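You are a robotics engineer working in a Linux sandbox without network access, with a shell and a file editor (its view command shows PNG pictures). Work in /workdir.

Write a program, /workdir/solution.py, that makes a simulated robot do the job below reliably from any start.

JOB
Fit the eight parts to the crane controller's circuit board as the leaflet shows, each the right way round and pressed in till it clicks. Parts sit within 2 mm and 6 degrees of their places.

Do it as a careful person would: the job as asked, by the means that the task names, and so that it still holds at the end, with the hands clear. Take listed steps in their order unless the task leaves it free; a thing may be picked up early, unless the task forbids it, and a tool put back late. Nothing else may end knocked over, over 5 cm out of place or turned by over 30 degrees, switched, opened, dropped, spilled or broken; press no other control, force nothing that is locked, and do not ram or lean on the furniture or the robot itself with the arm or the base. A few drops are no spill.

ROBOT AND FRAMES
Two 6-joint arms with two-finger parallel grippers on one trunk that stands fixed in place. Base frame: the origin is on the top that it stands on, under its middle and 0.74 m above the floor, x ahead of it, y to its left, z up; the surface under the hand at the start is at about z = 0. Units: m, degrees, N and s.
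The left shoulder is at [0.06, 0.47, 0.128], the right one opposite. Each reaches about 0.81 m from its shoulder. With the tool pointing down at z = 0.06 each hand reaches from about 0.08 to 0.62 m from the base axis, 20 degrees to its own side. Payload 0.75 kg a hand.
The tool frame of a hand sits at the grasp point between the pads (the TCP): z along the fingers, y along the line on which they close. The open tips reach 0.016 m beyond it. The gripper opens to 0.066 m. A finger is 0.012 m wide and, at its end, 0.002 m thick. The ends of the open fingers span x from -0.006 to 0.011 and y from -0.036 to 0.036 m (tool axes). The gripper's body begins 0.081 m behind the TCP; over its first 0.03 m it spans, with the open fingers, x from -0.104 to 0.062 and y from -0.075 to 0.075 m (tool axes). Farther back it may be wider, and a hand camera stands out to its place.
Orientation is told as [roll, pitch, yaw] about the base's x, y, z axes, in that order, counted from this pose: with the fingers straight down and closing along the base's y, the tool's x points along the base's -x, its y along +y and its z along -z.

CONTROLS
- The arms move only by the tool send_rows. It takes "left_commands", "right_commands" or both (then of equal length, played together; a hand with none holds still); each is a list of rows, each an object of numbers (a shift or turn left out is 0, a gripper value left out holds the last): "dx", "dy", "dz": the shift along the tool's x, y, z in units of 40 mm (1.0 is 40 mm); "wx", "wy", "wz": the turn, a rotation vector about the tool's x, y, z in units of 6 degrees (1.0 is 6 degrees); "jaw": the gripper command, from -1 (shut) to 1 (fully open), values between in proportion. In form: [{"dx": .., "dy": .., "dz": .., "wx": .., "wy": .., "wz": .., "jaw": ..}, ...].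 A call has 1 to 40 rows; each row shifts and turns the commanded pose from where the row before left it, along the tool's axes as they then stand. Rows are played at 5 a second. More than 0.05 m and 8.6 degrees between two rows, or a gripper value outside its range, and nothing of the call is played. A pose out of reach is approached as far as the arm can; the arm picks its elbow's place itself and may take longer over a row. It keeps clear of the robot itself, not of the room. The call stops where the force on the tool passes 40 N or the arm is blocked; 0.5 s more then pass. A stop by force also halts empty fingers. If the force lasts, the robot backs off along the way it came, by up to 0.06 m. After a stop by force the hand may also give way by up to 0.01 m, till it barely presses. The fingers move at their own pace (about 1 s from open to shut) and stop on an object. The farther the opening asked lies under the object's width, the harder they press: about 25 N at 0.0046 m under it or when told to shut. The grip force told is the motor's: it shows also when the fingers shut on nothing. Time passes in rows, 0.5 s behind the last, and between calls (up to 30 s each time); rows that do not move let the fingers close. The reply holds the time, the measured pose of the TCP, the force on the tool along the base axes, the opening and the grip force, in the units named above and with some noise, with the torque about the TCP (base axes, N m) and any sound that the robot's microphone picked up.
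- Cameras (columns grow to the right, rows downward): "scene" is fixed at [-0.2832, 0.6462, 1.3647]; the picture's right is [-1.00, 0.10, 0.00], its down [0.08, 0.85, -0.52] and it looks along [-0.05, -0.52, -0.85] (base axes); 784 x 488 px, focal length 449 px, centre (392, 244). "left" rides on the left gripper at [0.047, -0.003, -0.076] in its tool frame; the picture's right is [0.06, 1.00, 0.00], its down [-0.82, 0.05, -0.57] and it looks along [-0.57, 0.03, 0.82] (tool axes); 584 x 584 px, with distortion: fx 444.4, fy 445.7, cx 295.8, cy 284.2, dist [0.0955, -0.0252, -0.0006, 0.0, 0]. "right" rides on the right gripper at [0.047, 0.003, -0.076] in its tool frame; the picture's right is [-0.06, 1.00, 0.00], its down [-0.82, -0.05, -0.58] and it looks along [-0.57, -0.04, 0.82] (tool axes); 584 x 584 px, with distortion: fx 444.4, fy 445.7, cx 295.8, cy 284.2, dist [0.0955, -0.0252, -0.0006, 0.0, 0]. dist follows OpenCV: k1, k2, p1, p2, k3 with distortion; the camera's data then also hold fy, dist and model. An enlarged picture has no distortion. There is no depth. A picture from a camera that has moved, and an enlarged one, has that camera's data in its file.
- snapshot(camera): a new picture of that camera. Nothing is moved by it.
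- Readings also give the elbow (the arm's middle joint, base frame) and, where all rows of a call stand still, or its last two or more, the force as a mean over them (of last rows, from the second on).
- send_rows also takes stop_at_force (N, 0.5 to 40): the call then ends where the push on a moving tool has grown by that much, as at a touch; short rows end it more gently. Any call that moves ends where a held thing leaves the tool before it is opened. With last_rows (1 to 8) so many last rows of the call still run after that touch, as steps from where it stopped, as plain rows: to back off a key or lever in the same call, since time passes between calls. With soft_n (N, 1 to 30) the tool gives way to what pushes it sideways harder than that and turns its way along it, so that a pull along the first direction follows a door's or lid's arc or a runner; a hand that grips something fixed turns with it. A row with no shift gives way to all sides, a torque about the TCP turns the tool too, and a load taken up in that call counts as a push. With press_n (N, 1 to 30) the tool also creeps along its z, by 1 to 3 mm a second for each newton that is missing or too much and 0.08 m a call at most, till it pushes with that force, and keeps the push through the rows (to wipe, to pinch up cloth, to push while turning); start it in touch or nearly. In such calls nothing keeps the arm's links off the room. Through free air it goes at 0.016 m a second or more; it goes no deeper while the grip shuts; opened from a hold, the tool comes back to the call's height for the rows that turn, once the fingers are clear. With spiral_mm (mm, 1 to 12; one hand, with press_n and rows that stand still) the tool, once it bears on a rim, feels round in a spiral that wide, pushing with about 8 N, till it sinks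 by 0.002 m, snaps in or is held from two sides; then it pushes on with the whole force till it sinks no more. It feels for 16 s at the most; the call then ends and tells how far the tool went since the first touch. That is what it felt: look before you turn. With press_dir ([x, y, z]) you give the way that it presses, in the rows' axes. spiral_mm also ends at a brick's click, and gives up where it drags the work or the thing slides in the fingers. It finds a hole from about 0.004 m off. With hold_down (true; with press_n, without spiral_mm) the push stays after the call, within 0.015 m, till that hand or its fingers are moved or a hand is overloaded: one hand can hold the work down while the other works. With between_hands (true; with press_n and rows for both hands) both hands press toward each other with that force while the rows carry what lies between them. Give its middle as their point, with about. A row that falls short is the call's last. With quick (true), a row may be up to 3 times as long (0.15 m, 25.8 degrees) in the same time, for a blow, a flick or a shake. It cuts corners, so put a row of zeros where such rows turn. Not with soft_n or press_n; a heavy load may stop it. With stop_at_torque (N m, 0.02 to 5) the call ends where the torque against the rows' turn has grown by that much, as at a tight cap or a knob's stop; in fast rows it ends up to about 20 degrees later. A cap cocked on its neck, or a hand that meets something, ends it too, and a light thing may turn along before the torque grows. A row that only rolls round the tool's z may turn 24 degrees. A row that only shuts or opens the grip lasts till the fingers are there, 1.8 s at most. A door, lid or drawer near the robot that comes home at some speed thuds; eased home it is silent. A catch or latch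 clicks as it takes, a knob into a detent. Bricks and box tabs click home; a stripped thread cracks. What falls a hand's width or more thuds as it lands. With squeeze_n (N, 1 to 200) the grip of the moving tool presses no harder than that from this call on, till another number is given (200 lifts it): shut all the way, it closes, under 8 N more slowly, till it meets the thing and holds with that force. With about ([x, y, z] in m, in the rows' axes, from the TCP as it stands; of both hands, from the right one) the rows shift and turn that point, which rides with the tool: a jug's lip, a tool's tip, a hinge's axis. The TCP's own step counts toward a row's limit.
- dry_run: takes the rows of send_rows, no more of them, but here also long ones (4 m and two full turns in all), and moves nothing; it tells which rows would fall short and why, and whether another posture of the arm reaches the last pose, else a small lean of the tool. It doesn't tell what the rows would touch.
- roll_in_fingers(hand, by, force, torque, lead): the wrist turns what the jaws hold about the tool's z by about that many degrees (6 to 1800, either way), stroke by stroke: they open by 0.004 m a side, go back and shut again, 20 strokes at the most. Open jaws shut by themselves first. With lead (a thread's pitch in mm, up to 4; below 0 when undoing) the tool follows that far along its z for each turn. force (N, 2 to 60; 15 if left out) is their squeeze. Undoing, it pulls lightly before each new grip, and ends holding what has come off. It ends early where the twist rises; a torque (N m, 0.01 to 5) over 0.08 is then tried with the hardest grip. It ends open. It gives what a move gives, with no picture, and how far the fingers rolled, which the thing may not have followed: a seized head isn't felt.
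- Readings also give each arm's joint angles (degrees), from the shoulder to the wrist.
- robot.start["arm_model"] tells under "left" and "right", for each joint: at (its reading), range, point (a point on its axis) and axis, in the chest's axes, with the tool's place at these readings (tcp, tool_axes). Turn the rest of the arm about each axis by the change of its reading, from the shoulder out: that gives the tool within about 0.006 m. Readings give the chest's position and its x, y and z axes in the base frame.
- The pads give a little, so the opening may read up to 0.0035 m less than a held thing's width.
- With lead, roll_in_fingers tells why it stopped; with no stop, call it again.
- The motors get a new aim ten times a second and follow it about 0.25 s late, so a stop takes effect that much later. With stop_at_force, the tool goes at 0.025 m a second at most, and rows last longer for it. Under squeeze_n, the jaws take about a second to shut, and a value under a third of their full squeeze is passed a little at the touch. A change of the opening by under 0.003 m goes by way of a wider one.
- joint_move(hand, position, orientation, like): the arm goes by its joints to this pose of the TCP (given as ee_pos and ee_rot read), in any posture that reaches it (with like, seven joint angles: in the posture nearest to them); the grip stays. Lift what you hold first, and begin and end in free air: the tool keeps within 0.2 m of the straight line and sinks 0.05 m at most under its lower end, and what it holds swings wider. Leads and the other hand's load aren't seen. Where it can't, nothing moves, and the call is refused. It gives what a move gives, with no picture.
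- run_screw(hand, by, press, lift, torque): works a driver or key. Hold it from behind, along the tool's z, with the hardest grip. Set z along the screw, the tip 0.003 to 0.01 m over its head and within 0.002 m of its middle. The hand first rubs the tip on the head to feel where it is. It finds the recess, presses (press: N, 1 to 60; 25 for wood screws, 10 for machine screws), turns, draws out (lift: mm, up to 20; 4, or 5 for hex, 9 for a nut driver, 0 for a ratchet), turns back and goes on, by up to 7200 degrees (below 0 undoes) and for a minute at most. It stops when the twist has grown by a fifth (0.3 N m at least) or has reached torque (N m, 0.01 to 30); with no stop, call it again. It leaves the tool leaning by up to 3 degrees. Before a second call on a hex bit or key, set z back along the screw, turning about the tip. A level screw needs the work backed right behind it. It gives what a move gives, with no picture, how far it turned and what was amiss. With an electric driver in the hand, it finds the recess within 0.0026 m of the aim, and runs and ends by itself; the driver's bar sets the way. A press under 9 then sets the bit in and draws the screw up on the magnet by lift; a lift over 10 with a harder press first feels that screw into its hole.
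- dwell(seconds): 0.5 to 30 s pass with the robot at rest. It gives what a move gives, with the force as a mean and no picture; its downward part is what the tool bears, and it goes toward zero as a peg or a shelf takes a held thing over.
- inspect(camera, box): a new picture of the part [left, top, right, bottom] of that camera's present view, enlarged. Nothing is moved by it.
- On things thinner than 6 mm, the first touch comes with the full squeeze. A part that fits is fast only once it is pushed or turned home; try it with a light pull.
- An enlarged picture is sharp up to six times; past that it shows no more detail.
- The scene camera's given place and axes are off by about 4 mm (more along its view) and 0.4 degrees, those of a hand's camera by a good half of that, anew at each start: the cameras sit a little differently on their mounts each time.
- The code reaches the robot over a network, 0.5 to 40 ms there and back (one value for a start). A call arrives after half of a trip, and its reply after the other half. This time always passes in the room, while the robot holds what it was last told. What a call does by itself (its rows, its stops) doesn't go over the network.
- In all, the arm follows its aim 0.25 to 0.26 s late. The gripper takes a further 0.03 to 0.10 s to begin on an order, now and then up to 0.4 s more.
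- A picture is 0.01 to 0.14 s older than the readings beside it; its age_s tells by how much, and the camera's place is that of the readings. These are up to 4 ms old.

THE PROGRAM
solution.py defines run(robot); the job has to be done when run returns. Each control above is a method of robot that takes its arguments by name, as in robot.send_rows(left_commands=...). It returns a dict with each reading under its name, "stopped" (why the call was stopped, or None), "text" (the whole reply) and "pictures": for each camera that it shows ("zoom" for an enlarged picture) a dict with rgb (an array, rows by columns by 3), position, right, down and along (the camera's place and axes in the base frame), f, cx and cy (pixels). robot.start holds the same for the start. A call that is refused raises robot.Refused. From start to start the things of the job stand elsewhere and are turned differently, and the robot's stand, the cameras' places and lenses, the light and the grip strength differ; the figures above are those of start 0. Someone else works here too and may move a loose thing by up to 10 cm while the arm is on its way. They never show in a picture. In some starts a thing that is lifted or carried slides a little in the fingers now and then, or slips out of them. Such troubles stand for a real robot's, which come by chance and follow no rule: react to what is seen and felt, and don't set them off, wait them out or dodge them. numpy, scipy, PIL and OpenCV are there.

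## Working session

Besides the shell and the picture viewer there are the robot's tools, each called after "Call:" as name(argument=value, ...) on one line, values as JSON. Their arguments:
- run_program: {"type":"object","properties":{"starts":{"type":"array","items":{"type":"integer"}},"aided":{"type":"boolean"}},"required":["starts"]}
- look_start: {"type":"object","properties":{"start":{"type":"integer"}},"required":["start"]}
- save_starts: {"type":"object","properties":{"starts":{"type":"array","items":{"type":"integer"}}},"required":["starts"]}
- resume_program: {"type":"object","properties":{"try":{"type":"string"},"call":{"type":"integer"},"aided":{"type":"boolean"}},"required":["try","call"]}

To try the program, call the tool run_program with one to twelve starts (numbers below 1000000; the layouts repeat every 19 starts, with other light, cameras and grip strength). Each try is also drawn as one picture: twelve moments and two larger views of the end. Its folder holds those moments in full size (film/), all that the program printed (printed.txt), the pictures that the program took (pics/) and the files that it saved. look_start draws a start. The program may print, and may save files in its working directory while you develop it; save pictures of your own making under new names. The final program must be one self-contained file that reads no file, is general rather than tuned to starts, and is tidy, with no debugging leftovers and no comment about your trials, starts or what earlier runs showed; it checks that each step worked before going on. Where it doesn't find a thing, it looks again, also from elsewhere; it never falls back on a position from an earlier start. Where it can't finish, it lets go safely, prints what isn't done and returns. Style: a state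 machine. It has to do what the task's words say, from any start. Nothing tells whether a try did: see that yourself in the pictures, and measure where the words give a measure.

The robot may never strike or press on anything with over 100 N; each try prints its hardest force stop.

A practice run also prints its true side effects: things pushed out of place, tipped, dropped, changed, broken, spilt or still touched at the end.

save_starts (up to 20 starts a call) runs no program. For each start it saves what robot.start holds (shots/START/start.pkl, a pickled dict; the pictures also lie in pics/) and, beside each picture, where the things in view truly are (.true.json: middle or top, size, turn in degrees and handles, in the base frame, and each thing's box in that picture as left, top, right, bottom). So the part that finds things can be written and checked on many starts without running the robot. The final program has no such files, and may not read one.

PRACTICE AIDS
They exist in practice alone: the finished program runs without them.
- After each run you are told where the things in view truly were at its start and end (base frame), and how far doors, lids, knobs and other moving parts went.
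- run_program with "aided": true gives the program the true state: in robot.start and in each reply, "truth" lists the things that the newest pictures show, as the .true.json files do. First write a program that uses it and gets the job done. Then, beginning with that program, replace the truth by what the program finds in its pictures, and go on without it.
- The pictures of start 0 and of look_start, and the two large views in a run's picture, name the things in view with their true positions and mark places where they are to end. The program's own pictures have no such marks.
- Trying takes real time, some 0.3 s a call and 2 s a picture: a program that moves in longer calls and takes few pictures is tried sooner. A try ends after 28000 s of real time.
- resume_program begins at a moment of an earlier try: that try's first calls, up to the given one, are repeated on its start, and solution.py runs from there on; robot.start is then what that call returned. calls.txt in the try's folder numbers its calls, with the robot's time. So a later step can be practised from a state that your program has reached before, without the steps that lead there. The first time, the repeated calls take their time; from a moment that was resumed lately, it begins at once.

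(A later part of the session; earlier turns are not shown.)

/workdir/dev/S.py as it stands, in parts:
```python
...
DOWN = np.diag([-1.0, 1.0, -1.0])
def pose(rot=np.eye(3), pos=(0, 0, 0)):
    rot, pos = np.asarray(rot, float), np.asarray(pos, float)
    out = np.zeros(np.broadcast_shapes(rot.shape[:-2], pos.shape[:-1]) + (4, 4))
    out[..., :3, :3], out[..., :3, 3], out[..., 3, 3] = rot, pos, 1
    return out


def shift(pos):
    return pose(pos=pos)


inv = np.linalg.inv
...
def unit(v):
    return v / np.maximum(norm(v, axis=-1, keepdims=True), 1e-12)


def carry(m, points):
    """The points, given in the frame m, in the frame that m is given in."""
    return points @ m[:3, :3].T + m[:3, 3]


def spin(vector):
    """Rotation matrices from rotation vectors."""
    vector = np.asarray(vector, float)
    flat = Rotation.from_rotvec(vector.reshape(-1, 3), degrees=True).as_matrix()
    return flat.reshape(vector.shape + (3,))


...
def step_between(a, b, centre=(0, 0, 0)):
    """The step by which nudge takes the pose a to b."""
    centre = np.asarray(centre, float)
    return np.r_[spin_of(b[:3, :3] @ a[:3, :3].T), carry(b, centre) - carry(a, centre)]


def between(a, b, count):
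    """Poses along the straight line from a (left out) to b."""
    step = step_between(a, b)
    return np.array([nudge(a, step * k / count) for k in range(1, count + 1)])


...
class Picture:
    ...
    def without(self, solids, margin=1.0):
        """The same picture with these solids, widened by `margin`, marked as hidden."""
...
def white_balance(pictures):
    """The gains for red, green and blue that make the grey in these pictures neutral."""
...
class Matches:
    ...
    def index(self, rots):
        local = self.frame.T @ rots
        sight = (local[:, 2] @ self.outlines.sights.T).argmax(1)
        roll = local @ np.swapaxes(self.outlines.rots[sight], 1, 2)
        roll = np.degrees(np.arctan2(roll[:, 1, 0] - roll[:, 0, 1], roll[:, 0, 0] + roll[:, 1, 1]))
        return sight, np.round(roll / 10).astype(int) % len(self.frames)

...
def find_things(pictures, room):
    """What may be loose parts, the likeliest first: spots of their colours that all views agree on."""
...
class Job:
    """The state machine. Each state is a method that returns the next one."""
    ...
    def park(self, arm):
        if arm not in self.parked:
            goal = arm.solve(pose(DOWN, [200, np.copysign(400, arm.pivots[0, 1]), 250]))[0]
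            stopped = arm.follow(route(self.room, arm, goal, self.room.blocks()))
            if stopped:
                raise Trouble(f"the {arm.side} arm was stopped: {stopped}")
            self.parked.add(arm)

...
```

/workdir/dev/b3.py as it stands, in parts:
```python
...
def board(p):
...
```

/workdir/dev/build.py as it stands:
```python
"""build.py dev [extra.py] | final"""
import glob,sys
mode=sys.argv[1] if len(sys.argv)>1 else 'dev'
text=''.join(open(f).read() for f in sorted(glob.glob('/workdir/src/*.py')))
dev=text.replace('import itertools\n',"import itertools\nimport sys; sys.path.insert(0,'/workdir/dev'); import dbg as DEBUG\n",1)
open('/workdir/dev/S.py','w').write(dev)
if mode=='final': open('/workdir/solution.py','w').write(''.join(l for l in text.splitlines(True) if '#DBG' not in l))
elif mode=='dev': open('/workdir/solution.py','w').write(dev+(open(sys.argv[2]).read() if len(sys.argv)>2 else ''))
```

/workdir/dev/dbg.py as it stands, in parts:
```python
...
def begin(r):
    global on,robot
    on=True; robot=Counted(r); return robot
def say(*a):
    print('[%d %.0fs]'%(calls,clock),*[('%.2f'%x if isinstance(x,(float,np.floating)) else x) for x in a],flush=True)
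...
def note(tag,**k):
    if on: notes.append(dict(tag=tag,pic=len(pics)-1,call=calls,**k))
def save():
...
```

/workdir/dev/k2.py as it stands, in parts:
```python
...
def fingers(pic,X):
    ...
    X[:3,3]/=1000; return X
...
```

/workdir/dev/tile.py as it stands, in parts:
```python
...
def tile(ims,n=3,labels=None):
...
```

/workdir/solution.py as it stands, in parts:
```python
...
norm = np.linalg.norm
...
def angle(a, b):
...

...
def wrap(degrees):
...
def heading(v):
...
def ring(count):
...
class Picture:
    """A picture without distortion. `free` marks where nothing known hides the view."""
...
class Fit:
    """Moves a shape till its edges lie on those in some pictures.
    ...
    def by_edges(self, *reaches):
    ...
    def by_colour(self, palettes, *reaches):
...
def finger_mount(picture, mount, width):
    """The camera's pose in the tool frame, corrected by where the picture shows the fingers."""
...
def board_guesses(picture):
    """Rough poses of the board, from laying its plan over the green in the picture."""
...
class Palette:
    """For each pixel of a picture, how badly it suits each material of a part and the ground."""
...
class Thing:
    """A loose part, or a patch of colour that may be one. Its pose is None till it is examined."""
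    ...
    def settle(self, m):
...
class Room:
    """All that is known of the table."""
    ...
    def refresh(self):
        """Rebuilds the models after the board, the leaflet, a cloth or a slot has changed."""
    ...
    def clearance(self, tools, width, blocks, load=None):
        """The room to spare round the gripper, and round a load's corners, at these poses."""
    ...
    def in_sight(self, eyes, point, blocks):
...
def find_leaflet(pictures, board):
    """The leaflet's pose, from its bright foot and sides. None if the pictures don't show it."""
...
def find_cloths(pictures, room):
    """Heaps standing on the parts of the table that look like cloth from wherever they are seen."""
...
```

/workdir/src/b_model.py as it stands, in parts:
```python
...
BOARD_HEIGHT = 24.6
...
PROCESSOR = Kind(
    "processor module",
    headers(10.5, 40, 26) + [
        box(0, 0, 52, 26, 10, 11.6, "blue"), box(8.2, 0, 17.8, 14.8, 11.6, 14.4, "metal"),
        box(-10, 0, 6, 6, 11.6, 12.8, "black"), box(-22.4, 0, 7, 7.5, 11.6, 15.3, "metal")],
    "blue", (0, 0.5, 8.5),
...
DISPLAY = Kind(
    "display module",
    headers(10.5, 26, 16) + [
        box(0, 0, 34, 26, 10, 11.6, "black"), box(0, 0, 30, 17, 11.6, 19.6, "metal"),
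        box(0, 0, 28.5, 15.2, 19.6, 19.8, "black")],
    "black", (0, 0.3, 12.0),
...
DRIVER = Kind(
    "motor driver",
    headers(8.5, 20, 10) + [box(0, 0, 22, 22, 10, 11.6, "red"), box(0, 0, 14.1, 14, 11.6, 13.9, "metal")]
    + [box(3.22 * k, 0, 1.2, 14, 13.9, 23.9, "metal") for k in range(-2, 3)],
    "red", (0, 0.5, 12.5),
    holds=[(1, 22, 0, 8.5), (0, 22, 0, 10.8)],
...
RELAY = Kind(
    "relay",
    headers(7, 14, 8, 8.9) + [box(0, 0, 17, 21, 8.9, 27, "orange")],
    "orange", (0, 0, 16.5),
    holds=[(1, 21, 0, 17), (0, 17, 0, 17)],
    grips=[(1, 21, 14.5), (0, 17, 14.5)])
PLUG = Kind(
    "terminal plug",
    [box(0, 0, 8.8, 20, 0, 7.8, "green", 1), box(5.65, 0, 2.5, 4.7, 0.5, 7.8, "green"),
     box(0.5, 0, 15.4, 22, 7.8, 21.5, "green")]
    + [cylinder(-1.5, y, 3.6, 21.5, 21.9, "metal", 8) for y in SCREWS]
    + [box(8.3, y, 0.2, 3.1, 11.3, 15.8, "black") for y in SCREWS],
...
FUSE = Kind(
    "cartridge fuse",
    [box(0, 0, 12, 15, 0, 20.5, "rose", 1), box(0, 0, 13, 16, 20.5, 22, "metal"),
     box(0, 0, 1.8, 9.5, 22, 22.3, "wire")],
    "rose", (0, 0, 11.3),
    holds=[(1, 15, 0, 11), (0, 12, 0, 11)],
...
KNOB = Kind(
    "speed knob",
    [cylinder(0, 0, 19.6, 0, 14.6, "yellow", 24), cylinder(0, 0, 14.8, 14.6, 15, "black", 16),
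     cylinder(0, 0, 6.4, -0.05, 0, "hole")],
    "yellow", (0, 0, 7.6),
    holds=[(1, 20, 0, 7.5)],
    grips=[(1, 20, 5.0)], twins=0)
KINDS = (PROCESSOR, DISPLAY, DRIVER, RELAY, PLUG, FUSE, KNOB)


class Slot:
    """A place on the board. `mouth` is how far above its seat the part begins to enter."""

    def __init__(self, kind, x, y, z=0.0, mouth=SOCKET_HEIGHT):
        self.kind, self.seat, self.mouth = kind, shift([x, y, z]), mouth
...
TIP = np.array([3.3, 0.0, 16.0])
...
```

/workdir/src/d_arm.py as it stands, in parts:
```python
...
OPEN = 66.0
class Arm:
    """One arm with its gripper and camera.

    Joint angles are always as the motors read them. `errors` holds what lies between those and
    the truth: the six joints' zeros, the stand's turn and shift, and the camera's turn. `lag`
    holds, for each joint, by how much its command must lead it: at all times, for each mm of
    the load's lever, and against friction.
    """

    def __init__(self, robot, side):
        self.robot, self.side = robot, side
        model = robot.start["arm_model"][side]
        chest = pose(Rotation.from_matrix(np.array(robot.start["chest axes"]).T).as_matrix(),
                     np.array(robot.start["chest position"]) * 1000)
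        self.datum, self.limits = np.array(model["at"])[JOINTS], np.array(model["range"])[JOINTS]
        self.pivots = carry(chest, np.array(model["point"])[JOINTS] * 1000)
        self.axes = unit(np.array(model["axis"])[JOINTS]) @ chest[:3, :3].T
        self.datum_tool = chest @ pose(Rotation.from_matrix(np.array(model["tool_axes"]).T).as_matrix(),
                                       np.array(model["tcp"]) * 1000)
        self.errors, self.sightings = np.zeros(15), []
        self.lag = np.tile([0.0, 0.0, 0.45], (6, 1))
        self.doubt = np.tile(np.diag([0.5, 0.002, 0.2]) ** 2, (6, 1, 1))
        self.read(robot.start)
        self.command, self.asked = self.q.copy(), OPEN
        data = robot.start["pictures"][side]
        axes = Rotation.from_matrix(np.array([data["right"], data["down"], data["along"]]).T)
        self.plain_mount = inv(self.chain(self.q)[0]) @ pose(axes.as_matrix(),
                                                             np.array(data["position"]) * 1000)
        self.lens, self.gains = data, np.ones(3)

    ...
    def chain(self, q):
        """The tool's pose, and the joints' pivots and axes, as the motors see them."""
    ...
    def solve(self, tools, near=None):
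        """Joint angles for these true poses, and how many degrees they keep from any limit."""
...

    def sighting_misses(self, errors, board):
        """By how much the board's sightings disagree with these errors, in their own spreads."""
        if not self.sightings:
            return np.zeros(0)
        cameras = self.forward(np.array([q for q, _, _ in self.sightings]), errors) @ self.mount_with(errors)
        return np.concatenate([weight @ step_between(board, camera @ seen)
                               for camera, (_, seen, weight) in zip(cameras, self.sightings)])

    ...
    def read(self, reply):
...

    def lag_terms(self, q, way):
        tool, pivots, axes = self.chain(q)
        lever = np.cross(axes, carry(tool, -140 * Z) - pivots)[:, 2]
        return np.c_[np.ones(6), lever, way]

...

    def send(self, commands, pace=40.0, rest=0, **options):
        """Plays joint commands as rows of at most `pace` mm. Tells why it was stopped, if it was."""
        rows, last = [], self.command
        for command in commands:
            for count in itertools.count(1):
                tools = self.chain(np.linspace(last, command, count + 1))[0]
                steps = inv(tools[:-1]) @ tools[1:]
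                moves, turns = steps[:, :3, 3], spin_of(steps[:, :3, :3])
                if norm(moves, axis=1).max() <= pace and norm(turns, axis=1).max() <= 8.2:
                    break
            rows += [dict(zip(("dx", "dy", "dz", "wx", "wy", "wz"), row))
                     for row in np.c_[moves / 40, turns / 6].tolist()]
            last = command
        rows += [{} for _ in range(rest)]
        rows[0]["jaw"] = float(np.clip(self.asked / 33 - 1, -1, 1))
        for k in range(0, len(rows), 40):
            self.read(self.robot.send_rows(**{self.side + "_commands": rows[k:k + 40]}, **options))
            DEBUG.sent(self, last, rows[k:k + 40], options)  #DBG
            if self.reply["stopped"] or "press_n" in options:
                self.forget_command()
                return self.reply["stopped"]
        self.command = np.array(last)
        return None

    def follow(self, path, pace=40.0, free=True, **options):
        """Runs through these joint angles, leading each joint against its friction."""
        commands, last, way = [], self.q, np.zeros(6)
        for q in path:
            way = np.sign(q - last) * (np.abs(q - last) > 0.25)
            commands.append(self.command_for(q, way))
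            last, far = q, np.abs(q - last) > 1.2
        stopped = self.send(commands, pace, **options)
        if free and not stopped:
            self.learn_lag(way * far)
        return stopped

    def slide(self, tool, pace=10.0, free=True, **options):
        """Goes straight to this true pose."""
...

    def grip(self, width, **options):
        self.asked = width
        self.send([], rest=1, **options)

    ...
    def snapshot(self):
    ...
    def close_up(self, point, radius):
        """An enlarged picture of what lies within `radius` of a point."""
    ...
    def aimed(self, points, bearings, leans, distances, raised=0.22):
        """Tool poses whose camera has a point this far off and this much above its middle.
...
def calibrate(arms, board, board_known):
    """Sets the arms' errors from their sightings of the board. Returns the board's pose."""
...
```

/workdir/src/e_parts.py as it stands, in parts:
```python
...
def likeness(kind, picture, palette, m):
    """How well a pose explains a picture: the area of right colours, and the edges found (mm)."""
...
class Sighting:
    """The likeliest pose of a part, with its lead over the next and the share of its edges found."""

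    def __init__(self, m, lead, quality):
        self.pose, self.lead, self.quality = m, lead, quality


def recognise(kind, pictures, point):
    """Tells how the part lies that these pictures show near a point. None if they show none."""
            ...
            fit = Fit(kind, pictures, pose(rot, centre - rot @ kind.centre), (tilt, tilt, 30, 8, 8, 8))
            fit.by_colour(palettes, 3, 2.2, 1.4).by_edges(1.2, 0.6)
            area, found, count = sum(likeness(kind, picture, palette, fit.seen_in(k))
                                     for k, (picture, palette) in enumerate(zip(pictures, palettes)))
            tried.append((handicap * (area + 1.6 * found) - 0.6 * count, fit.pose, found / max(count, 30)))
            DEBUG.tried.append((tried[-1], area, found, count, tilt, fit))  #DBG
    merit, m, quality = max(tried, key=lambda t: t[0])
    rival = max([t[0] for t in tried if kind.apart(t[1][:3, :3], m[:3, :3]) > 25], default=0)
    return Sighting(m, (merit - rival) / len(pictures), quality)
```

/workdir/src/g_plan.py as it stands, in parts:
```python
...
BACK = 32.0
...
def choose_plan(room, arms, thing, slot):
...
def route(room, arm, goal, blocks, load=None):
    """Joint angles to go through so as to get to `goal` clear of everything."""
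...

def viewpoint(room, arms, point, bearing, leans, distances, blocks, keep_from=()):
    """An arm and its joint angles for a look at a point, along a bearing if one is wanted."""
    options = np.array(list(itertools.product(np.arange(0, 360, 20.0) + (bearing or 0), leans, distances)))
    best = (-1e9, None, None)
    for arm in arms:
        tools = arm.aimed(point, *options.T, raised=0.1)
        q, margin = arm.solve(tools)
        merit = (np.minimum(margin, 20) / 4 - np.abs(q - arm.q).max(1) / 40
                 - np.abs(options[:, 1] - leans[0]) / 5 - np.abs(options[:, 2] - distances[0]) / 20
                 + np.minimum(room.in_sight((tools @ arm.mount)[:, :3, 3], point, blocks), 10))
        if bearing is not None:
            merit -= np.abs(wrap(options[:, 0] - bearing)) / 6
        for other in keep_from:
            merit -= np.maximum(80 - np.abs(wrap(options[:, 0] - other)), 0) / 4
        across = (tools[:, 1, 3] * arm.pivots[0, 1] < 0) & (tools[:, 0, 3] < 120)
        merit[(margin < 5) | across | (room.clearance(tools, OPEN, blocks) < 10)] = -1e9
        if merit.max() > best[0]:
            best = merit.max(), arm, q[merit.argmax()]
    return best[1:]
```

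```bash
cd /workdir; python - <<'E'
s=open('src/d_arm.py').read()
s=s.replace('''    the truth: the six joints' zeros, the stand's turn and shift, and the camera's turn. `lag`
    holds, for each joint, by how much its command must lead it: at all times, for each mm of
    the load's lever, and against friction.
''','''    the truth: the six joints' zeros, the stand's turn and shift, and the camera's turn. `lag`
    holds by how much each joint's command must lead it: against friction, and for each 100 mm
    of its load's lever. The robot doesn't tell its command, so `command` is reckoned from the
    rows and corrected, together with `lag`, by a Kalman filter with the covariance `doubt`.
''')
s=s.replace('''        self.lag = np.tile([0.0, 0.0, 0.45], (6, 1))
        self.doubt = np.tile(np.diag([0.5, 0.002, 0.2]) ** 2, (6, 1, 1))
        self.read(robot.start)
        self.command, self.asked = self.q.copy(), OPEN
''','''        self.lag = np.array([[0.27, 0.48, 0.5, 0.08, 0.12, 0.37], [0, 0.22, 0.15, 0.2, 0.3, 0]])
        self.doubt = np.diag(np.r_[np.zeros(6), np.full(6, 0.1), 0, 0.05, 0.05, 0.1, 0.2, 0] ** 2)
        self.read(robot.start)
        self.forget_command()
        self.asked = OPEN
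''')
i=s.index('    def lag_terms'); j=s.index('    def send(')
s=s[:i]+'''    def levers(self, q):
        tool, pivots, axes = self.chain(q)
        return np.cross(axes, carry(tool, -140 * Z) - pivots)[:, 2] / 100

    def twists(self):
        """The tool's turn and its shift at the base's origin, for one degree of each joint."""
        _, pivots, axes = self.chain(self.q)
        return np.c_[axes, np.radians(np.cross(pivots, axes))].T

    def command_for(self, q, way):
        """The command that brings the joints to q when they come this way (-1, 0 or 1 each)."""
        return q + self.lag[0] * way + self.lag[1] * self.levers(q)

    def learn_lag(self, way):
        """Learns from where the joints have come to rest after running this way through free air."""
        per_twist = inv(self.twists())
        slopes = np.c_[-per_twist, np.diag(way), np.diag(self.levers(self.q))]
        noise = np.diag(np.where(way, 0.22, 0.6) ** 2)
        gain = self.doubt @ slopes.T @ inv(slopes @ self.doubt @ slopes.T + noise)
        change = gain @ (self.command - self.command_for(self.q, way))
        self.command = self.command + per_twist @ change[:6]
        self.lag += change[6:].reshape(2, 6)
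        self.doubt -= gain @ slopes @ self.doubt

    def forget_command(self, spread=0.5):
        """After a touch the robot moves its command by an amount that it does not tell."""
        self.command = self.command_for(self.q, np.zeros(6))
        self.doubt[:6], self.doubt[:, :6] = 0, 0
        self.doubt[:6, :6] = spread ** 2 * self.twists() @ self.twists().T

'''+s[j:]
s=s.replace("            last, far = q, np.abs(q - last) > 1.2\n        stopped = self.send(commands, pace, **options)\n        if free and not stopped:\n            self.learn_lag(way * far)","            last, far = q, np.abs(q - last) > 1.2\n        self.aim = last  #DBG\n        stopped = self.send(commands, pace, **options)\n        if free and not stopped and far.any():\n            self.learn_lag(way * far)")
open('src/d_arm.py','w').write(s)
E
cat > dev/x_dip.py <<'E'


def run(robot):
    robot=DEBUG.begin(robot); job=Job(robot); arm=job.arms[0]; job.park(job.arms[1])
    try:
        rng=np.random.default_rng(1)
        for p,b in (((200,-100,90),40),((330,-20,90),130),((260,20,90),-50),((240,-60,90),90)):
            g=pose(spin(b*Z)@DOWN,p); q=arm.solve(g)[0]; arm.follow([q]); DEBUG.say('move',q-arm.q,step_between(g,arm.tool))
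        # lateral joints
        for exc,hold,n in ((1.2,1,1),(2.5,1,1),(2.5,1,3),(1.2,1,3),(1.6,0,1)):
            out=[]
            for k in range(6):
                goal=q+rng.uniform(-.5,.5,6)*[1,0,0,1,0,1]; m=np.array([1,0,0,1,0,1]); c=arm.command_for(goal,m)
                arm.send([c-exc*m]*(1+hold)+list(np.linspace(c-exc*m,c,n+1)[1:])); out.append(arm.q-goal)
            out=np.array(out); DEBUG.say('lat',exc,hold,n,'mean',out.mean(0)[[0,3,5]],'std',out.std(0)[[0,3,5]],out[:,0])
        for height,pace in ((30,30),(30,15),(30,7.5),(30,3.75),(15,15),(15,5)):
            out=[]
            for k in range(6):
                goal=shift(np.r_[rng.uniform(-1,1)*unit((g[:3,3]-arm.pivots[1])[:2]),0])@g; top=shift(height*Z)@goal
                arm.follow([arm.solve(top,arm.q)[0]],free=False,rest=0)
                qs=arm.solve(between(top,goal,round(height/pace)),arm.q)[0]; way=np.sign(qs[-1]-arm.solve(top,arm.q)[0])*[0,1,1,0,1,0]
                arm.send([arm.command_for(x,way) for x in qs]); e=step_between(goal,arm.tool); r=unit((g[:3,3]-arm.pivots[1])*[1,1,0])
                out.append(np.r_[e[3:]@r,e[3:]@np.cross(Z,r),e[5],(arm.q-qs[-1])[[1,2,4]]])
            out=np.array(out); DEBUG.say('dip',height,pace,'mean',out.mean(0),'std',out.std(0),out[:,0])
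    finally: DEBUG.save()
E
python dev/build.py dev dev/x_dip.py
```

```text
(no output)
```

Call:
run_program(starts=[4,13])

```text
start 4: the program ran to its end; ended at 130 s after 107 calls; force stops 0; side effects: none; picture: runs/009_start4/film.png
truly, at the start (base frame, m): processor module middle [0.327, 0.238, 0.008], turned -178.0 degrees; display module middle [0.091, 0.001, 0.024], turned 70.0 degrees; motor driver middle [0.296, 0.048, 0.026], turned 55.0 degrees; motor driver middle [0.082, -0.117, 0.026], turned -39.0 degrees; relay middle [0.097, -0.314, 0.014], turned -148.0 degrees; terminal plug middle [0.162, -0.28, 0.025], turned 178.0 degrees; circuit leaflet middle [0.474, -0.035, 0.133], turned -90.0 degrees; controller circuit board middle [0.188, -0.035, 0.028], turned -90.0 degrees; circuit kit board middle [0.2, -0.035, 0.009], turned -90.0 degrees; teal club t-shirt middle [0.304, -0.507, 0.035], its own corners (two of the hem, then the upper outer ends) [[0.33, -0.55, 0.001], [0.293, -0.51, 0.001], [0.329, -0.397, 0.001], [0.338, -0.477, 0.001]], the middle of its top edge [0.323, -0.483, 0.066], 16% lying open; teal club t-shirt middle [0.301, 0.381, 0.038], its own corners (two of the hem, then the upper outer ends) [[0.219, 0.394, 0.002], [0.311, 0.408, 0.002], [0.32, 0.281, 0.001], [0.245, 0.457, 0.002]], the middle of its top edge [0.391, 0.322, 0.001], 16% lying open
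truly, at the end (base frame, m): processor module middle [0.327, 0.238, 0.008], turned -178.0 degrees; display module middle [0.091, 0.001, 0.024], turned 70.0 degrees; motor driver middle [0.296, 0.048, 0.026], turned 55.0 degrees; motor driver middle [0.082, -0.117, 0.026], turned -39.0 degrees; relay middle [0.097, -0.314, 0.014], turned -148.0 degrees; terminal plug middle [0.162, -0.28, 0.025], turned 178.0 degrees; controller circuit board middle [0.188, -0.035, 0.028], turned -90.0 degrees; circuit kit board middle [0.2, -0.035, 0.009], turned -90.0 degrees; circuit leaflet middle [0.474, -0.035, 0.133], turned -90.0 degrees; teal club t-shirt middle [0.301, 0.381, 0.038], its own corners (two of the hem, then the upper outer ends) [[0.219, 0.394, 0.002], [0.311, 0.408, 0.002], [0.32, 0.281, 0.001], [0.245, 0.457, 0.002]], the middle of its top edge [0.391, 0.322, 0.001], 16% lying open
[2 5s] move [-0.02  0.36 -0.69 -0.1   0.37  0.12] [ 0.08  0.06  0.1  -1.2  -2.   -0.8 ]
[3 8s] move [ 0.11 -0.6   0.89 -0.06 -0.16 -0.18] [ 0.14 -0.01 -0.3   2.1   2.   -0.9 ]
[4 13s] move [ 0.03 -0.15  0.44 -0.14 -0.56  0.14] [-0.19  0.23  0.1  -0.3  -0.1   0.9 ]
[5 17s] move [ 0.06 -0.65  0.53 -0.31 -0.44 -0.04] [-0.4  0.5 -0.2 -0.2  0.9 -2.5]
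[11 24s] lat 1.20 1 1 mean [-0.08 -0.09  0.18] std [0.06 0.05 0.14] [-0.03 -0.02 -0.12 -0.2  -0.09 -0.03]
[17 31s] lat 2.50 1 1 mean [ 0.08 -0.07  0.16] std [0.06 0.11 0.17] [ 0.11  0.08  0.06  0.14  0.16 -0.04]
[23 40s] lat 2.50 1 3 mean [-0.13 -0.11  0.12] std [0.07 0.11 0.13] [-0.14 -0.1  -0.25 -0.19 -0.04 -0.08]
[29 50s] lat 1.20 1 3 mean [-0.18  0.03  0.12] std [0.14 0.12 0.22] [-0.23 -0.36 -0.18 -0.3   0.07 -0.09]
[35 55s] lat 1.60 0 1 mean [-0.17  0.03  0.14] std [0.12 0.09 0.17] [-0.36 -0.29 -0.05 -0.17 -0.15 -0.  ]
[47 66s] dip 30 30 mean [ 0.12  0.14  0.42 -0.09  0.06 -0.11] std [1.12 0.26 0.56 0.24 0.39 0.22] [ 0.12  1.9  -0.16 -0.26  0.86 -1.76]
[59 78s] dip 30 15 mean [ 0.51 -0.57  0.68  0.03 -0.19  0.12] std [1.29 0.34 0.55 0.28 0.38 0.15] [-0.33 -0.26  2.1   2.52 -0.66 -0.35]
[71 91s] dip 30 7.50 mean [-0.44 -0.35 -0.4  -0.13  0.29 -0.28] std [0.49 0.25 0.74 0.11 0.25 0.25] [ 0.03 -0.18 -0.66 -0.97 -1.1   0.21]
[83 110s] dip 30 3.75 mean [ 0.5  -0.01 -1.53  0.07  0.19 -0.45] std [0.59 0.22 0.72 0.16 0.18 0.11] [-0.46  0.62  1.32  0.05  1.02  0.47]
[95 119s] dip 15 15 mean [ 2.4  -0.13 -1.53  0.33 -0.22 -0.43] std [0.37 0.25 0.7  0.16 0.24 0.24] [1.92 2.78 1.98 2.25 2.88 2.58]
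[107 130s] dip 15 5 mean [ 0.64 -0.25 -2.68  0.06  0.45 -0.87] std [1.09 0.22 0.76 0.21 0.41 0.27] [ 2.4   0.96 -0.73  1.37 -0.53  0.34]

start 13: the program ran to its end; ended at 129 s after 107 calls; force stops 0; side effects: none; picture: runs/009_start13/film.png
truly, at the start (base frame, m): display module middle [0.459, 0.148, 0.01], turned 10.0 degrees; motor driver middle [0.264, 0.258, 0.012], turned 119.0 degrees; motor driver middle [0.327, 0.164, 0.026], turned 142.0 degrees; relay middle [0.192, -0.303, 0.014], turned 40.0 degrees; terminal plug middle [0.291, -0.166, 0.025], turned -16.0 degrees; cartridge fuse middle [0.386, -0.022, 0.025], turned 124.0 degrees; controller circuit board middle [0.288, -0.035, 0.028], turned -90.0 degrees; circuit kit board middle [0.3, -0.035, 0.009], turned -90.0 degrees; teal club t-shirt middle [0.401, 0.381, 0.038], its own corners (two of the hem, then the upper outer ends) [[0.319, 0.394, 0.002], [0.411, 0.408, 0.002], [0.42, 0.281, 0.001], [0.345, 0.457, 0.002]], the middle of its top edge [0.491, 0.322, 0.001], 16% lying open; circuit leaflet middle [0.571, 0.019, 0.133], turned -90.0 degrees
truly, at the end (base frame, m): processor module middle [0.124, 0.135, 0.008], turned -116.0 degrees; display module middle [0.459, 0.148, 0.01], turned 10.0 degrees; motor driver middle [0.264, 0.258, 0.012], turned 119.0 degrees; motor driver middle [0.327, 0.164, 0.026], turned 142.0 degrees; relay middle [0.192, -0.303, 0.014], turned 40.0 degrees; terminal plug middle [0.291, -0.166, 0.025], turned -16.0 degrees; cartridge fuse middle [0.386, -0.022, 0.025], turned 124.0 degrees; controller circuit board middle [0.288, -0.035, 0.028], turned -90.0 degrees; circuit kit board middle [0.3, -0.035, 0.009],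 turned -90.0 degrees; teal club t-shirt middle [0.401, 0.381, 0.038], its own corners (two of the hem, then the upper outer ends) [[0.319, 0.394, 0.002], [0.411, 0.408, 0.002], [0.42, 0.281, 0.001], [0.345, 0.457, 0.002]], the middle of its top edge [0.491, 0.322, 0.001], 16% lying open; circuit leaflet middle [0.571, 0.019, 0.133], turned -90.0 degrees
[2 4s] move [ 0.19 -0.53  0.21 -0.02 -0.12  0.  ] [-0.41  0.18 -0.2   1.3  -0.1  -2.7 ]
[3 7s] move [-0.24  0.61 -0.34  0.1   0.01 -0.35] [ 0.19 -0.23 -0.1  -2.1   0.1   3.8 ]
[4 12s] move [-0.2   0.14 -0.    0.18 -0.01  0.18] [ 0.05 -0.22  0.4  -1.1   0.5   1.3 ]
[5 16s] move [-0.04 -0.25 -0.03  0.03 -0.04 -0.15] [-0.3  0.1 -0.1 -0.4 -0.3 -2.1]
[11 23s] lat 1.20 1 1 mean [ 0.09 -0.19  0.08] std [0.07 0.12 0.12] [ 0.14  0.06  0.17  0.15  0.06 -0.05]
[17 30s] lat 2.50 1 1 mean [ 0.18 -0.25  0.2 ] std [0.1  0.12 0.13] [0.12 0.16 0.2  0.04 0.36 0.21]
[23 39s] lat 2.50 1 3 mean [ 0.09 -0.23  0.05] std [0.05 0.09 0.11] [0.13 0.06 0.03 0.17 0.1  0.07]
[29 48s] lat 1.20 1 3 mean [ 0.11 -0.21  0.29] std [0.11 0.14 0.21] [ 0.17  0.06  0.16  0.17 -0.11  0.17]
[35 54s] lat 1.60 0 1 mean [ 0.06 -0.24  0.24] std [0.12 0.14 0.19] [ 0.13 -0.05  0.09  0.27 -0.   -0.08]
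[47 65s] dip 30 30 mean [-0.79 -1.18 -0.05 -0.2   0.32 -0.21] std [0.48 0.26 0.4  0.1  0.14 0.13] [-1.25 -0.86  0.03 -1.35 -0.96 -0.37]
[59 76s] dip 30 15 mean [-0.56 -0.6  -0.75 -0.22  0.49 -0.53] std [0.17 0.13 0.66 0.14 0.11 0.13] [-0.63 -0.63 -0.73 -0.21 -0.5  -0.64]
[71 90s] dip 30 7.50 mean [-0.41 -0.26 -0.98 -0.23  0.56 -0.67] std [0.24 0.09 0.33 0.1  0.15 0.18] [-0.87 -0.18 -0.4  -0.4  -0.11 -0.5 ]
[83 108s] dip 30 3.75 mean [ 0.46 -0.06 -2.3  -0.01  0.49 -0.85] std [0.22 0.09 0.5  0.09 0.1  0.13] [0.42 0.59 0.01 0.45 0.62 0.64]
[95 117s] dip 15 15 mean [ 1.06  0.05 -2.6   0.08  0.41 -0.92] std [0.22 0.05 0.36 0.04 0.09 0.09] [1.02 1.51 1.06 0.96 1.05 0.77]
[107 128s] dip 15 5 mean [ 1.18  0.12 -2.88  0.08  0.46 -1.04] std [0.25 0.08 0.35 0.09 0.19 0.2 ] [1.08 1.49 1.49 1.25 0.89 0.9 ]
```

```bash
cd /workdir; python - <<'E'
s=open('src/d_arm.py').read()
i=s.index('    def grip(')
s=s[:i]+'''    def trim(self, goal, joints, tolerance):
        """Swings these joints to their goal, again and again, till each is within `tolerance` mm."""
        tool, pivots, axes = self.chain(self.q)
        reach = np.radians(np.maximum(norm(np.cross(axes, carry(tool, TIP) - pivots), axis=1), 45))
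        way, lead = np.where(goal > self.q, 1.0, -1.0), np.zeros(6)
        for _ in range(6):
            off = joints & (np.abs(goal - self.q) * reach > tolerance)
            if not off.any():
                break
            command = np.where(off, self.command_for(goal, way) + lead, self.command_for(self.q, np.zeros(6)))
            wound_up = command - way * off * (2 * self.lag[0] + 1.2)
            if self.send([wound_up, wound_up, (wound_up + command) / 2, command]):
                break
            lead += 0.8 * off * (goal - self.q)

    def dip(self, goal, back, tolerance, free=True):
        """Comes to a pose from `back` mm beyond it, as exactly as friction allows. Returns the miss.

        The joints that hardly move on the way are set first. What the others miss by is added to
        their aim for the next dip.
        """
        start = shift(back) @ goal
        top = self.solve(start, self.q)[0]
        path = self.solve(between(start, goal, max(2, round(norm(back) / 7.5))), top)[0]
        moving = np.abs(path[-1] - top) > 0.9
        way = np.sign(path[-1] - top) * moving
        top, path = np.where(moving, top, path[-1]), np.where(moving, path, path[-1])
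        if np.abs(top - self.q).max() > 1.2:
            self.follow([top], 15.0, False)
        self.trim(top, ~moving, tolerance)
        path = np.where(moving, path + self.bias, self.q)
        self.aim = path[-1]  #DBG
        self.send([self.command_for(q, way) for q in path])
        if free:
            self.bias += 0.8 * moving * (path[-1] - self.bias - self.q)
        return step_between(goal, self.tool, TIP)

'''+s[i:]
s=s.replace("        self.asked = OPEN\n","        self.asked, self.bias = OPEN, np.zeros(6)\n",1)
s=s.replace("            self.learn_lag(way * far)\n","            self.learn_lag(way * far)\n            self.bias = np.zeros(6)\n")
s=s.replace("    def sighting_misses","""    def note_sighting(self, picture, fit):
        spread = inv(fit.certainty) + np.diag([0.12] * 3 + [0.4] * 3) ** 2
        self.sightings.append((self.q, inv(picture.camera) @ fit.pose, np.linalg.cholesky(inv(spread)).T))

    def sighting_misses""")
open('src/d_arm.py','w').write(s)

s=open('src/e_parts.py').read()
s=s.replace('''    def __init__(self, m, lead, quality):
        self.pose, self.lead, self.quality = m, lead, quality
''','''    def __init__(self, kind, m, merit, lead, quality):
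        self.kind, self.pose, self.merit, self.lead, self.quality = kind, m, merit, lead, quality
''').replace("return Sighting(m, (merit - rival) / len(pictures), quality)","return Sighting(kind, m, merit / len(pictures), (merit - rival) / len(pictures), quality)")
s+='''

def relocate(kind, picture, expected, spread, axes=np.eye(3), slack=4.0):
    """The best fit of a part that lies about as expected, give or take `slack` mm."""
    palette = Palette(picture, kind, carry(expected, kind.centre))
    tried = []
    for move in [np.zeros(2)] + list(ring(5) * slack):
        fit = Fit(kind, [picture], expected, spread, axes)
        fit.pose = shift(picture.camera[:3, :2] @ move) @ expected
        tried.append(fit.by_colour([palette], 3.5, 2.2, 1.4).by_edges(1.2, 0.6))
    tried.append(Fit(kind, [picture], expected, spread, axes).by_edges(2.0, 1.2, 0.6))

    def merit(fit):
        area, found, count = likeness(kind, picture, palette, fit.pose)
        return area + 1.6 * found - 0.6 * count

    return max(tried, key=merit).by_edges(0.4)
'''
open('src/e_parts.py','w').write(s)
s=open('src/b_model.py').read()
s=s.replace("KINDS = (PROCESSOR, DISPLAY, DRIVER, RELAY, PLUG, FUSE, KNOB)\n",'''KINDS = (PROCESSOR, DISPLAY, DRIVER, RELAY, PLUG, FUSE, KNOB)


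def look_alikes(kind):
    """The kinds that can't be told from this one by their colour alone, itself included."""
    return next((family for family in ((DRIVER, FUSE), (RELAY, KNOB)) if kind in family), (kind,))
''')
open('src/b_model.py','w').write(s)
E
cat > src/h_job.py <<'E'


# ---------------------------------------------------------------- the job

class Trouble(Exception):
    """A step did not work out."""


class Job:
    """The state machine. Each state is a method that returns the next one."""

    def __init__(self, robot):
        self.robot, self.room = robot, Room()
        self.arms = [Arm(robot, side) for side in ("right", "left")]
        self.active, self.parked = self.arms[0], set()
        self.candidates, self.scans = [], 0
        self.slot = self.thing = self.plan = self.held = self.seat = None

    # -- getting about

    def move(self, arm, goal, pace=40.0):
        load = None if self.held is None else carry(self.held, self.slot.kind.hull)
        stopped = arm.follow(route(self.room, arm, goal, self.room.blocks(), load), pace, rest=1)
        if stopped:
            raise Trouble(f"the {arm.side} arm was stopped: {stopped}")

    def park(self, arm):
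        if arm not in self.parked:
            self.move(arm, arm.solve(pose(DOWN, [200, np.copysign(400, arm.pivots[0, 1]), 250]))[0])
            self.parked.add(arm)

    def travel(self, arm, goal, pace=40.0):
        for other in self.arms:
            if other is not arm:
                self.park(other)
        self.active = arm
        self.parked.discard(arm)
        self.move(arm, goal, pace)

    def go_look(self, arms, point, bearing, leans, distances, keep_from=()):
        """Brings the first of these arms that can do it to look at a point, and returns that arm."""
        for arm in arms:
            q = viewpoint(self.room, arm, point, bearing, leans, distances, keep_from)
            if q is not None:
                arm.asked = OPEN
                self.travel(arm, q)
                return arm
        return None

    def arms_for(self, point):
        return sorted(self.arms, key=lambda arm: norm(point - arm.pivots[1]) - 120 * (arm is self.active))

    # -- looking

    def sight_board(self, arm, picture, search):
        """Finds the board in a picture and calibrates the arms by it. Tells if it was found."""
        room = self.room
        guesses = ([] if room.board is None else [room.board]) + (board_guesses(picture) if search else [])
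        fit = max((Fit(room.board_shape, [picture], guess).by_edges(9, 6, 4, 2, 1) for guess in guesses),
                  key=lambda tried: tried.support)
        DEBUG.note("board", pose=fit.pose, quality=fit.quality, count=fit.count)  #DBG
        if fit.quality < 0.45 or fit.count < 500:
            return False
        arm.note_sighting(picture, fit)
        if room.board is None:
            room.board = pose(spin(heading(fit.pose[:3, 0]) * Z), [*fit.pose[:2, 3], BOARD_HEIGHT])
        room.board = calibrate(self.arms, room.board, False)
        room.refresh()
        return True

    def scan(self, points, turn):
        """Wide pictures of these places, each by the nearer arm, turned this far from straight out."""
        pictures = []
        for point in points:
            arms = sorted(self.arms, key=lambda arm: norm(point - arm.pivots[1]))
            arm = self.go_look(arms, point, heading(point - arms[0].pivots[1]) + turn, (-10, 0, -20), (330, 300))
            if arm:
                pictures.append(arm.snapshot())
                DEBUG.note("survey", scan=self.scans)  #DBG
        self.scans += 1
        return pictures

    def take_candidates(self, pictures):
        known = [thing for thing in self.room.things if thing.pose is not None]
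        self.candidates = [found for found in find_things(pictures, self.room)
                           if all(norm(found.point - thing.point) > thing.kind.radius + 4 for thing in known)]
        DEBUG.say("candidates", [(t.kind.colour, t.point.round(), round(t.merit, 2)) for t in self.candidates[:10]])  #DBG

    def wanted(self, kinds):
        """How many parts of these kinds are neither fitted nor known."""
        return (sum(slot.kind in kinds and not slot.filled for slot in self.room.slots)
                - sum(thing.kind in kinds for thing in self.room.things))

    def sight_held(self, picture, spread):
        """Finds the part between the fingers. Tells if it is there."""
        arm, kind = self.plan.arm, self.slot.kind
        fit = relocate(kind, picture, arm.tool @ self.held, spread, arm.tool[:3, :3], 3.0)
        DEBUG.note("part", kind=kind.name, pose=fit.pose, quality=fit.quality)  #DBG
        DEBUG.say("held", fit.quality, fit.count, step_between(self.held, inv(arm.tool) @ fit.pose))  #DBG
        if fit.quality < 0.3:
            return False
        self.held = inv(arm.tool) @ fit.pose
        return True

    # -- states

    def start(self):
        for arm in self.arms:
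            picture = Picture(self.robot.start["pictures"][arm.side], np.eye(4))
            arm.plain_mount, quality = finger_mount(picture, arm.plain_mount, arm.width)
        return self.find_board

    def find_board(self):
        for y, bearing in ((-60, 40), (100, 60), (-220, 20), (-60, 120), (100, 120)):
            arm = self.go_look(self.arms[:1], np.array([240.0, y, 25]), bearing, (0,), (330, 300))
            if arm and self.sight_board(arm, arm.snapshot(), True):
                return self.calibrate_arms
        raise Trouble("the board is not to be seen")

    def calibrate_arms(self):
        for arm in self.arms:
            out, pictures = heading(self.room.board[:3, 3] - arm.pivots[1]), []
            for turn, lean, distance in ((0, -15, 300), (70, 10, 270), (140, -10, 220), (0, 15, 200),
                                         (-70, 0, 240), (-140, -10, 220)):
                if self.go_look([arm], self.room.board[:3, 3], out + turn, (lean, 0), (distance, 270)):
                    pictures.append(arm.snapshot())
                    self.sight_board(arm, pictures[-1], len(arm.sightings) < 3)
            arm.gains = white_balance(pictures)
            DEBUG.say(arm.side, len(arm.sightings), arm.errors, arm.gains, self.room.board[:3, 3])  #DBG
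        return self.survey

    def survey(self):
        room = self.room
        places = [(-90, -130), (-90, 130), (-270, 130), (-270, -130), (90, -130), (90, 130), (270, 130), (270, -130)]
        pictures = self.scan(carry(room.board, np.c_[places, np.zeros(8)]), (0, 70, -70, 140)[self.scans % 4])
        room.leaflet, room.cloths = find_leaflet(pictures, room.board), find_cloths(pictures, room)
        room.refresh()
        self.take_candidates(pictures)
        return self.take_stock

    def take_stock(self):
        """Goes on to examine the next candidate, or to fit the next part."""
        room = self.room
        for thing in list(self.candidates):
            if self.wanted(look_alikes(thing.kind)) > 0:
                room.things.append(thing)
                self.candidates.remove(thing)
        self.slot = next((slot for slot in room.slots if not slot.filled), None)
        if self.slot is None:
            return None
        unknown = [thing for thing in room.things if thing.pose is None]
        if unknown:
            self.thing = min(unknown, key=lambda thing: norm(thing.point - self.active.pivots[1]))
            return self.examine
        return self.choose

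    def examine(self):
        """Tells what a thing is and how it lies, from close by and from two sides or more."""
        thing, arms = self.thing, self.arms_for(self.thing.point)
        self.room.things.remove(thing)
        kinds = [kind for kind in look_alikes(thing.kind) if self.wanted([kind]) > 0]
        self.room.things.append(thing)
        pictures, bearings, bearing, best = [], [], None, None
        while len(pictures) < 4:
            arm = self.go_look(arms, thing.point, bearing, (10, 0, 20, -10), (170, 200, 150), bearings)
            if arm is None:
                break
            arms = [arm]
            pictures.append(arm.close_up(thing.point, thing.kind.radius + 28))
            bearings.append(heading(pictures[-1].camera[:3, 2]))
            if len(pictures) > 1:
                seen = [recognise(kind, pictures[-3:], thing.point) for kind in kinds]
                best = max(filter(None, seen), key=lambda sighting: sighting.merit, default=None)
                DEBUG.sighted(seen, best, thing, self)  #DBG
                if best and best.quality > 0.4 and best.lead > 45 or not best and len(pictures) > 2:
                    break
                if best:
                    bearing = heading(best.pose[:3, 1]) + 180 * (len(pictures) % 2)
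        if best and best.quality > 0.3 and best.merit > 40:
            thing.kind = best.kind
            thing.settle(best.pose)
        else:
            self.room.things.remove(thing)
        return self.take_stock

    def choose(self):
        things = [thing for thing in self.room.things if thing.kind is self.slot.kind]
        if not things:
            raise Trouble(f"the {self.slot.kind.name} is not to be seen")
        self.thing = min(things, key=lambda thing: angle(thing.pose[:3, 2], Z))
        self.plan = choose_plan(self.room, self.arms, self.thing, self.slot)
        if self.plan is None:
            raise Trouble(f"the {self.slot.kind.name} can't be taken")
        DEBUG.planned(self)  #DBG
        return self.pick

    def pick(self):
        plan, arm, thing, kind = self.plan, self.plan.arm, self.thing, self.thing.kind
        arm.asked = plan.opening
        self.travel(arm, arm.solve(plan.start @ plan.grasp @ shift(-BACK * Z))[0])
        fit = relocate(kind, arm.close_up(thing.point, kind.radius + 22), plan.start, (1.5, 1.5, 6, 6, 6, 6))
        DEBUG.note("part", kind=kind.name, pose=fit.pose, quality=fit.quality)  #DBG
        DEBUG.say("relocated", fit.quality, step_between(plan.start, fit.pose, kind.centre))  #DBG
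        if fit.quality < 0.3:
            raise Trouble("the part is gone")
        goal = fit.pose @ plan.grasp
        for tolerance in (1.2, 1.6, 2.2):
            miss = arm.dip(goal, -BACK * goal[:3, 2], 0.8)[3:] @ goal[:3, :3]
            DEBUG.say("reach", miss)  #DBG
            if norm(miss * [1, 0.5, 0.8]) < tolerance:
                break
        self.held = inv(arm.tool) @ fit.pose
        self.held = shift(-carry(self.held, carry(plan.grasp, TIP))[1] * Y) @ self.held
        arm.grip(0)
        DEBUG.say("gripped", arm.width, plan.width)  #DBG
        self.room.things.remove(thing)
        arm.slide(shift(35 * Z) @ arm.tool)
        if not plan.width - 4.5 < arm.width < plan.width + 1.5:
            raise Trouble("the grip missed")
        if not self.sight_held(arm.close_up(carry(arm.tool @ self.held, kind.centre), kind.radius + 14),
                               (2, 8, 2, 3, 0.7, 3)):
            raise Trouble("the part is not in the hand")
        return self.line_up if plan.fits else self.put_down

    def put_down(self):
        plan, arm, kind = self.plan, self.plan.arm, self.slot.kind
        goal = plan.goal @ inv(self.held)
        self.travel(arm, arm.solve(shift(30 * Z) @ goal)[0], 25.0)
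        miss = arm.dip(shift(-3 * Z) @ goal, 30 * Z, 3.0, False)
        DEBUG.say("down", miss, arm.force)  #DBG
        arm.grip(min(plan.width + 12, OPEN))
        self.held = None
        arm.slide(arm.tool @ shift(-BACK * Z))
        self.room.things.append(Thing(kind, carry(plan.resting, kind.centre)))
        return self.take_stock

    def line_up(self):
        plan, arm, slot, room = self.plan, self.plan.arm, self.slot, self.room
        hover = shift((slot.mouth + 7) * Z) @ plan.goal @ inv(self.held)
        self.travel(arm, arm.solve(shift(30 * Z) @ hover)[0], 25.0)
        DEBUG.say("hover", arm.dip(hover, 30 * Z, 1.5))  #DBG
        self.measure()
        DEBUG.checkpoint(self)  #DBG
        return self.insert

    def measure(self):
        """Finds, in one picture, the part in the hand and its seat on the board."""
        arm, room = self.plan.arm, self.room
        picture = arm.snapshot()
        if not self.sight_held(picture, (1, 4, 1, 1.5, 0.5, 1.5)):
            raise Trouble("the part is not in the hand")
        picture = picture.without([carry(arm.tool @ self.held, self.slot.kind.hull)])
        fit = Fit(room.board_shape, [picture], room.board, (0.3, 0.3, 0.6, 3, 3, 3)).by_edges(4, 2.5, 1.5, 0.8, 0.5)
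        DEBUG.note("hover", pose=fit.pose, quality=fit.quality, count=fit.count, filled=[s.filled for s in room.slots])  #DBG
        self.seat = fit.pose @ inv(room.board) @ self.plan.goal
        DEBUG.say("board", fit.quality, fit.count, step_between(self.plan.goal, self.seat), "part off seat", step_between(self.seat, arm.tool @ self.held))  #DBG

    def insert(self):
        return None


def run(robot):
    job = Job(robot)
    state = job.start
    while state:
        DEBUG.say("--", state.__name__)  #DBG
        state = state()
E
python - <<'E'
s=open('/workdir/src/g_plan.py').read()
i=s.index('def viewpoint')
s=s[:i]+'''def viewpoint(room, arm, point, bearing, leans, distances, keep_from=()):
    """Joint angles for a look at a point, along a bearing if one is wanted. None if there are none."""
    options = np.array(list(itertools.product(np.arange(0, 360, 20.0) + (bearing or 0), leans, distances)))
    tools, blocks = arm.aimed(point, *options.T, raised=0.1), room.blocks()
    q, margin = arm.solve(tools)
    merit = (np.minimum(margin, 20) / 4 - np.abs(q - arm.q).max(1) / 40
             - np.abs(options[:, 1] - leans[0]) / 5 - np.abs(options[:, 2] - distances[0]) / 20
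             + np.minimum(room.in_sight((tools @ arm.mount)[:, :3, 3], point, blocks), 10))
    if bearing is not None:
        merit -= np.abs(wrap(options[:, 0] - bearing)) / 6
    for other in keep_from:
        merit -= np.maximum(80 - np.abs(wrap(options[:, 0] - other)), 0) / 4
    across = (tools[:, 1, 3] * arm.pivots[0, 1] < 0) & (tools[:, 0, 3] < 120)
    allowed = (margin > 5) & ~across & (room.clearance(tools, OPEN, blocks) > 10)
    return q[np.where(allowed, merit, -1e9).argmax()] if allowed.any() else None
'''
open('/workdir/src/g_plan.py','w').write(s)
s=open('/workdir/dev/dbg.py').read()
s+='''
def true_near(name,point):
    T=[t for t in last_truth or [] if 'tilt' in t and t['size'][0]<.06]
    if not T: return None
    t=min(T,key=lambda t:np.linalg.norm(np.array(t['centre'])*1000-point))
    return t['name'][:6],np.array(t['centre'])*1000,t['yaw'],t['tilt']
def sighted(seen,best,thing,job):
    import S
    if best: note('part',kind=best.kind.name,pose=best.pose,quality=best.quality,thing=thing.point,n=0)
    else: note('none',kind=thing.kind.name,thing=thing.point)
    say('seen',[s and (s.kind.name[:6],round(s.merit),round(s.lead),round(float(s.quality),2)) for s in seen],
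        best and (S.carry(best.pose,best.kind.centre).round(),round(S.heading(best.pose[:3,0])),round(S.angle(best.pose[:3,2],S.Z)),'low %.1f'%S.carry(best.pose,best.kind.hull)[:,2].min()),'TRUE',true_near('',thing.point))
def planned(job):
    import S
    p=job.plan; say('plan',job.slot.kind.name,p.arm.side,'fits' if p.fits else 'down at %s rest %d'%(p.goal[:3,3].round(),S.angle(p.resting[:3,2],S.Z)),'width',p.width,p.opening,'slant',round(S.angle((p.start@p.grasp)[:3,2],-S.Z)),round(S.angle((p.goal@p.grasp)[:3,2],-S.Z)))
class P(pickle.Pickler):
    def persistent_id(s,o):
        import S
        if o is robot: return 'robot'
        if isinstance(o,S.Kind): return o.name
class U(pickle.Unpickler):
    def persistent_load(s,i):
        import S
        return robot if i=='robot' else next(k for k in S.KINDS if k.name==i)
def checkpoint(job):
    if on: P(open('job%d.pkl'%calls,'wb')).dump(job); say('checkpoint',calls)
def restore(path):
    global calls
    import re; calls=int(re.findall(r'job(\\d+)',path)[-1]); return U(open(path,'rb')).load()
'''
open('/workdir/dev/dbg.py','w').write(s)
s=open('/workdir/dev/build.py').read()
s=s.replace("write(dev+(open","write(\"import sys; sys.path.insert(0,'/workdir/dev')\\nfrom S import *\\n\"+(open")
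open('/workdir/dev/build.py','w').write(s)
E
python dev/build.py dev dev/x_run.py; cat solution.py; python -c "import solution"
```

```text
import sys; sys.path.insert(0,'/workdir/dev')
from S import *


_run = run
def run(robot):
    try:
        _run(DEBUG.begin(robot))
    finally:
        DEBUG.save()
```

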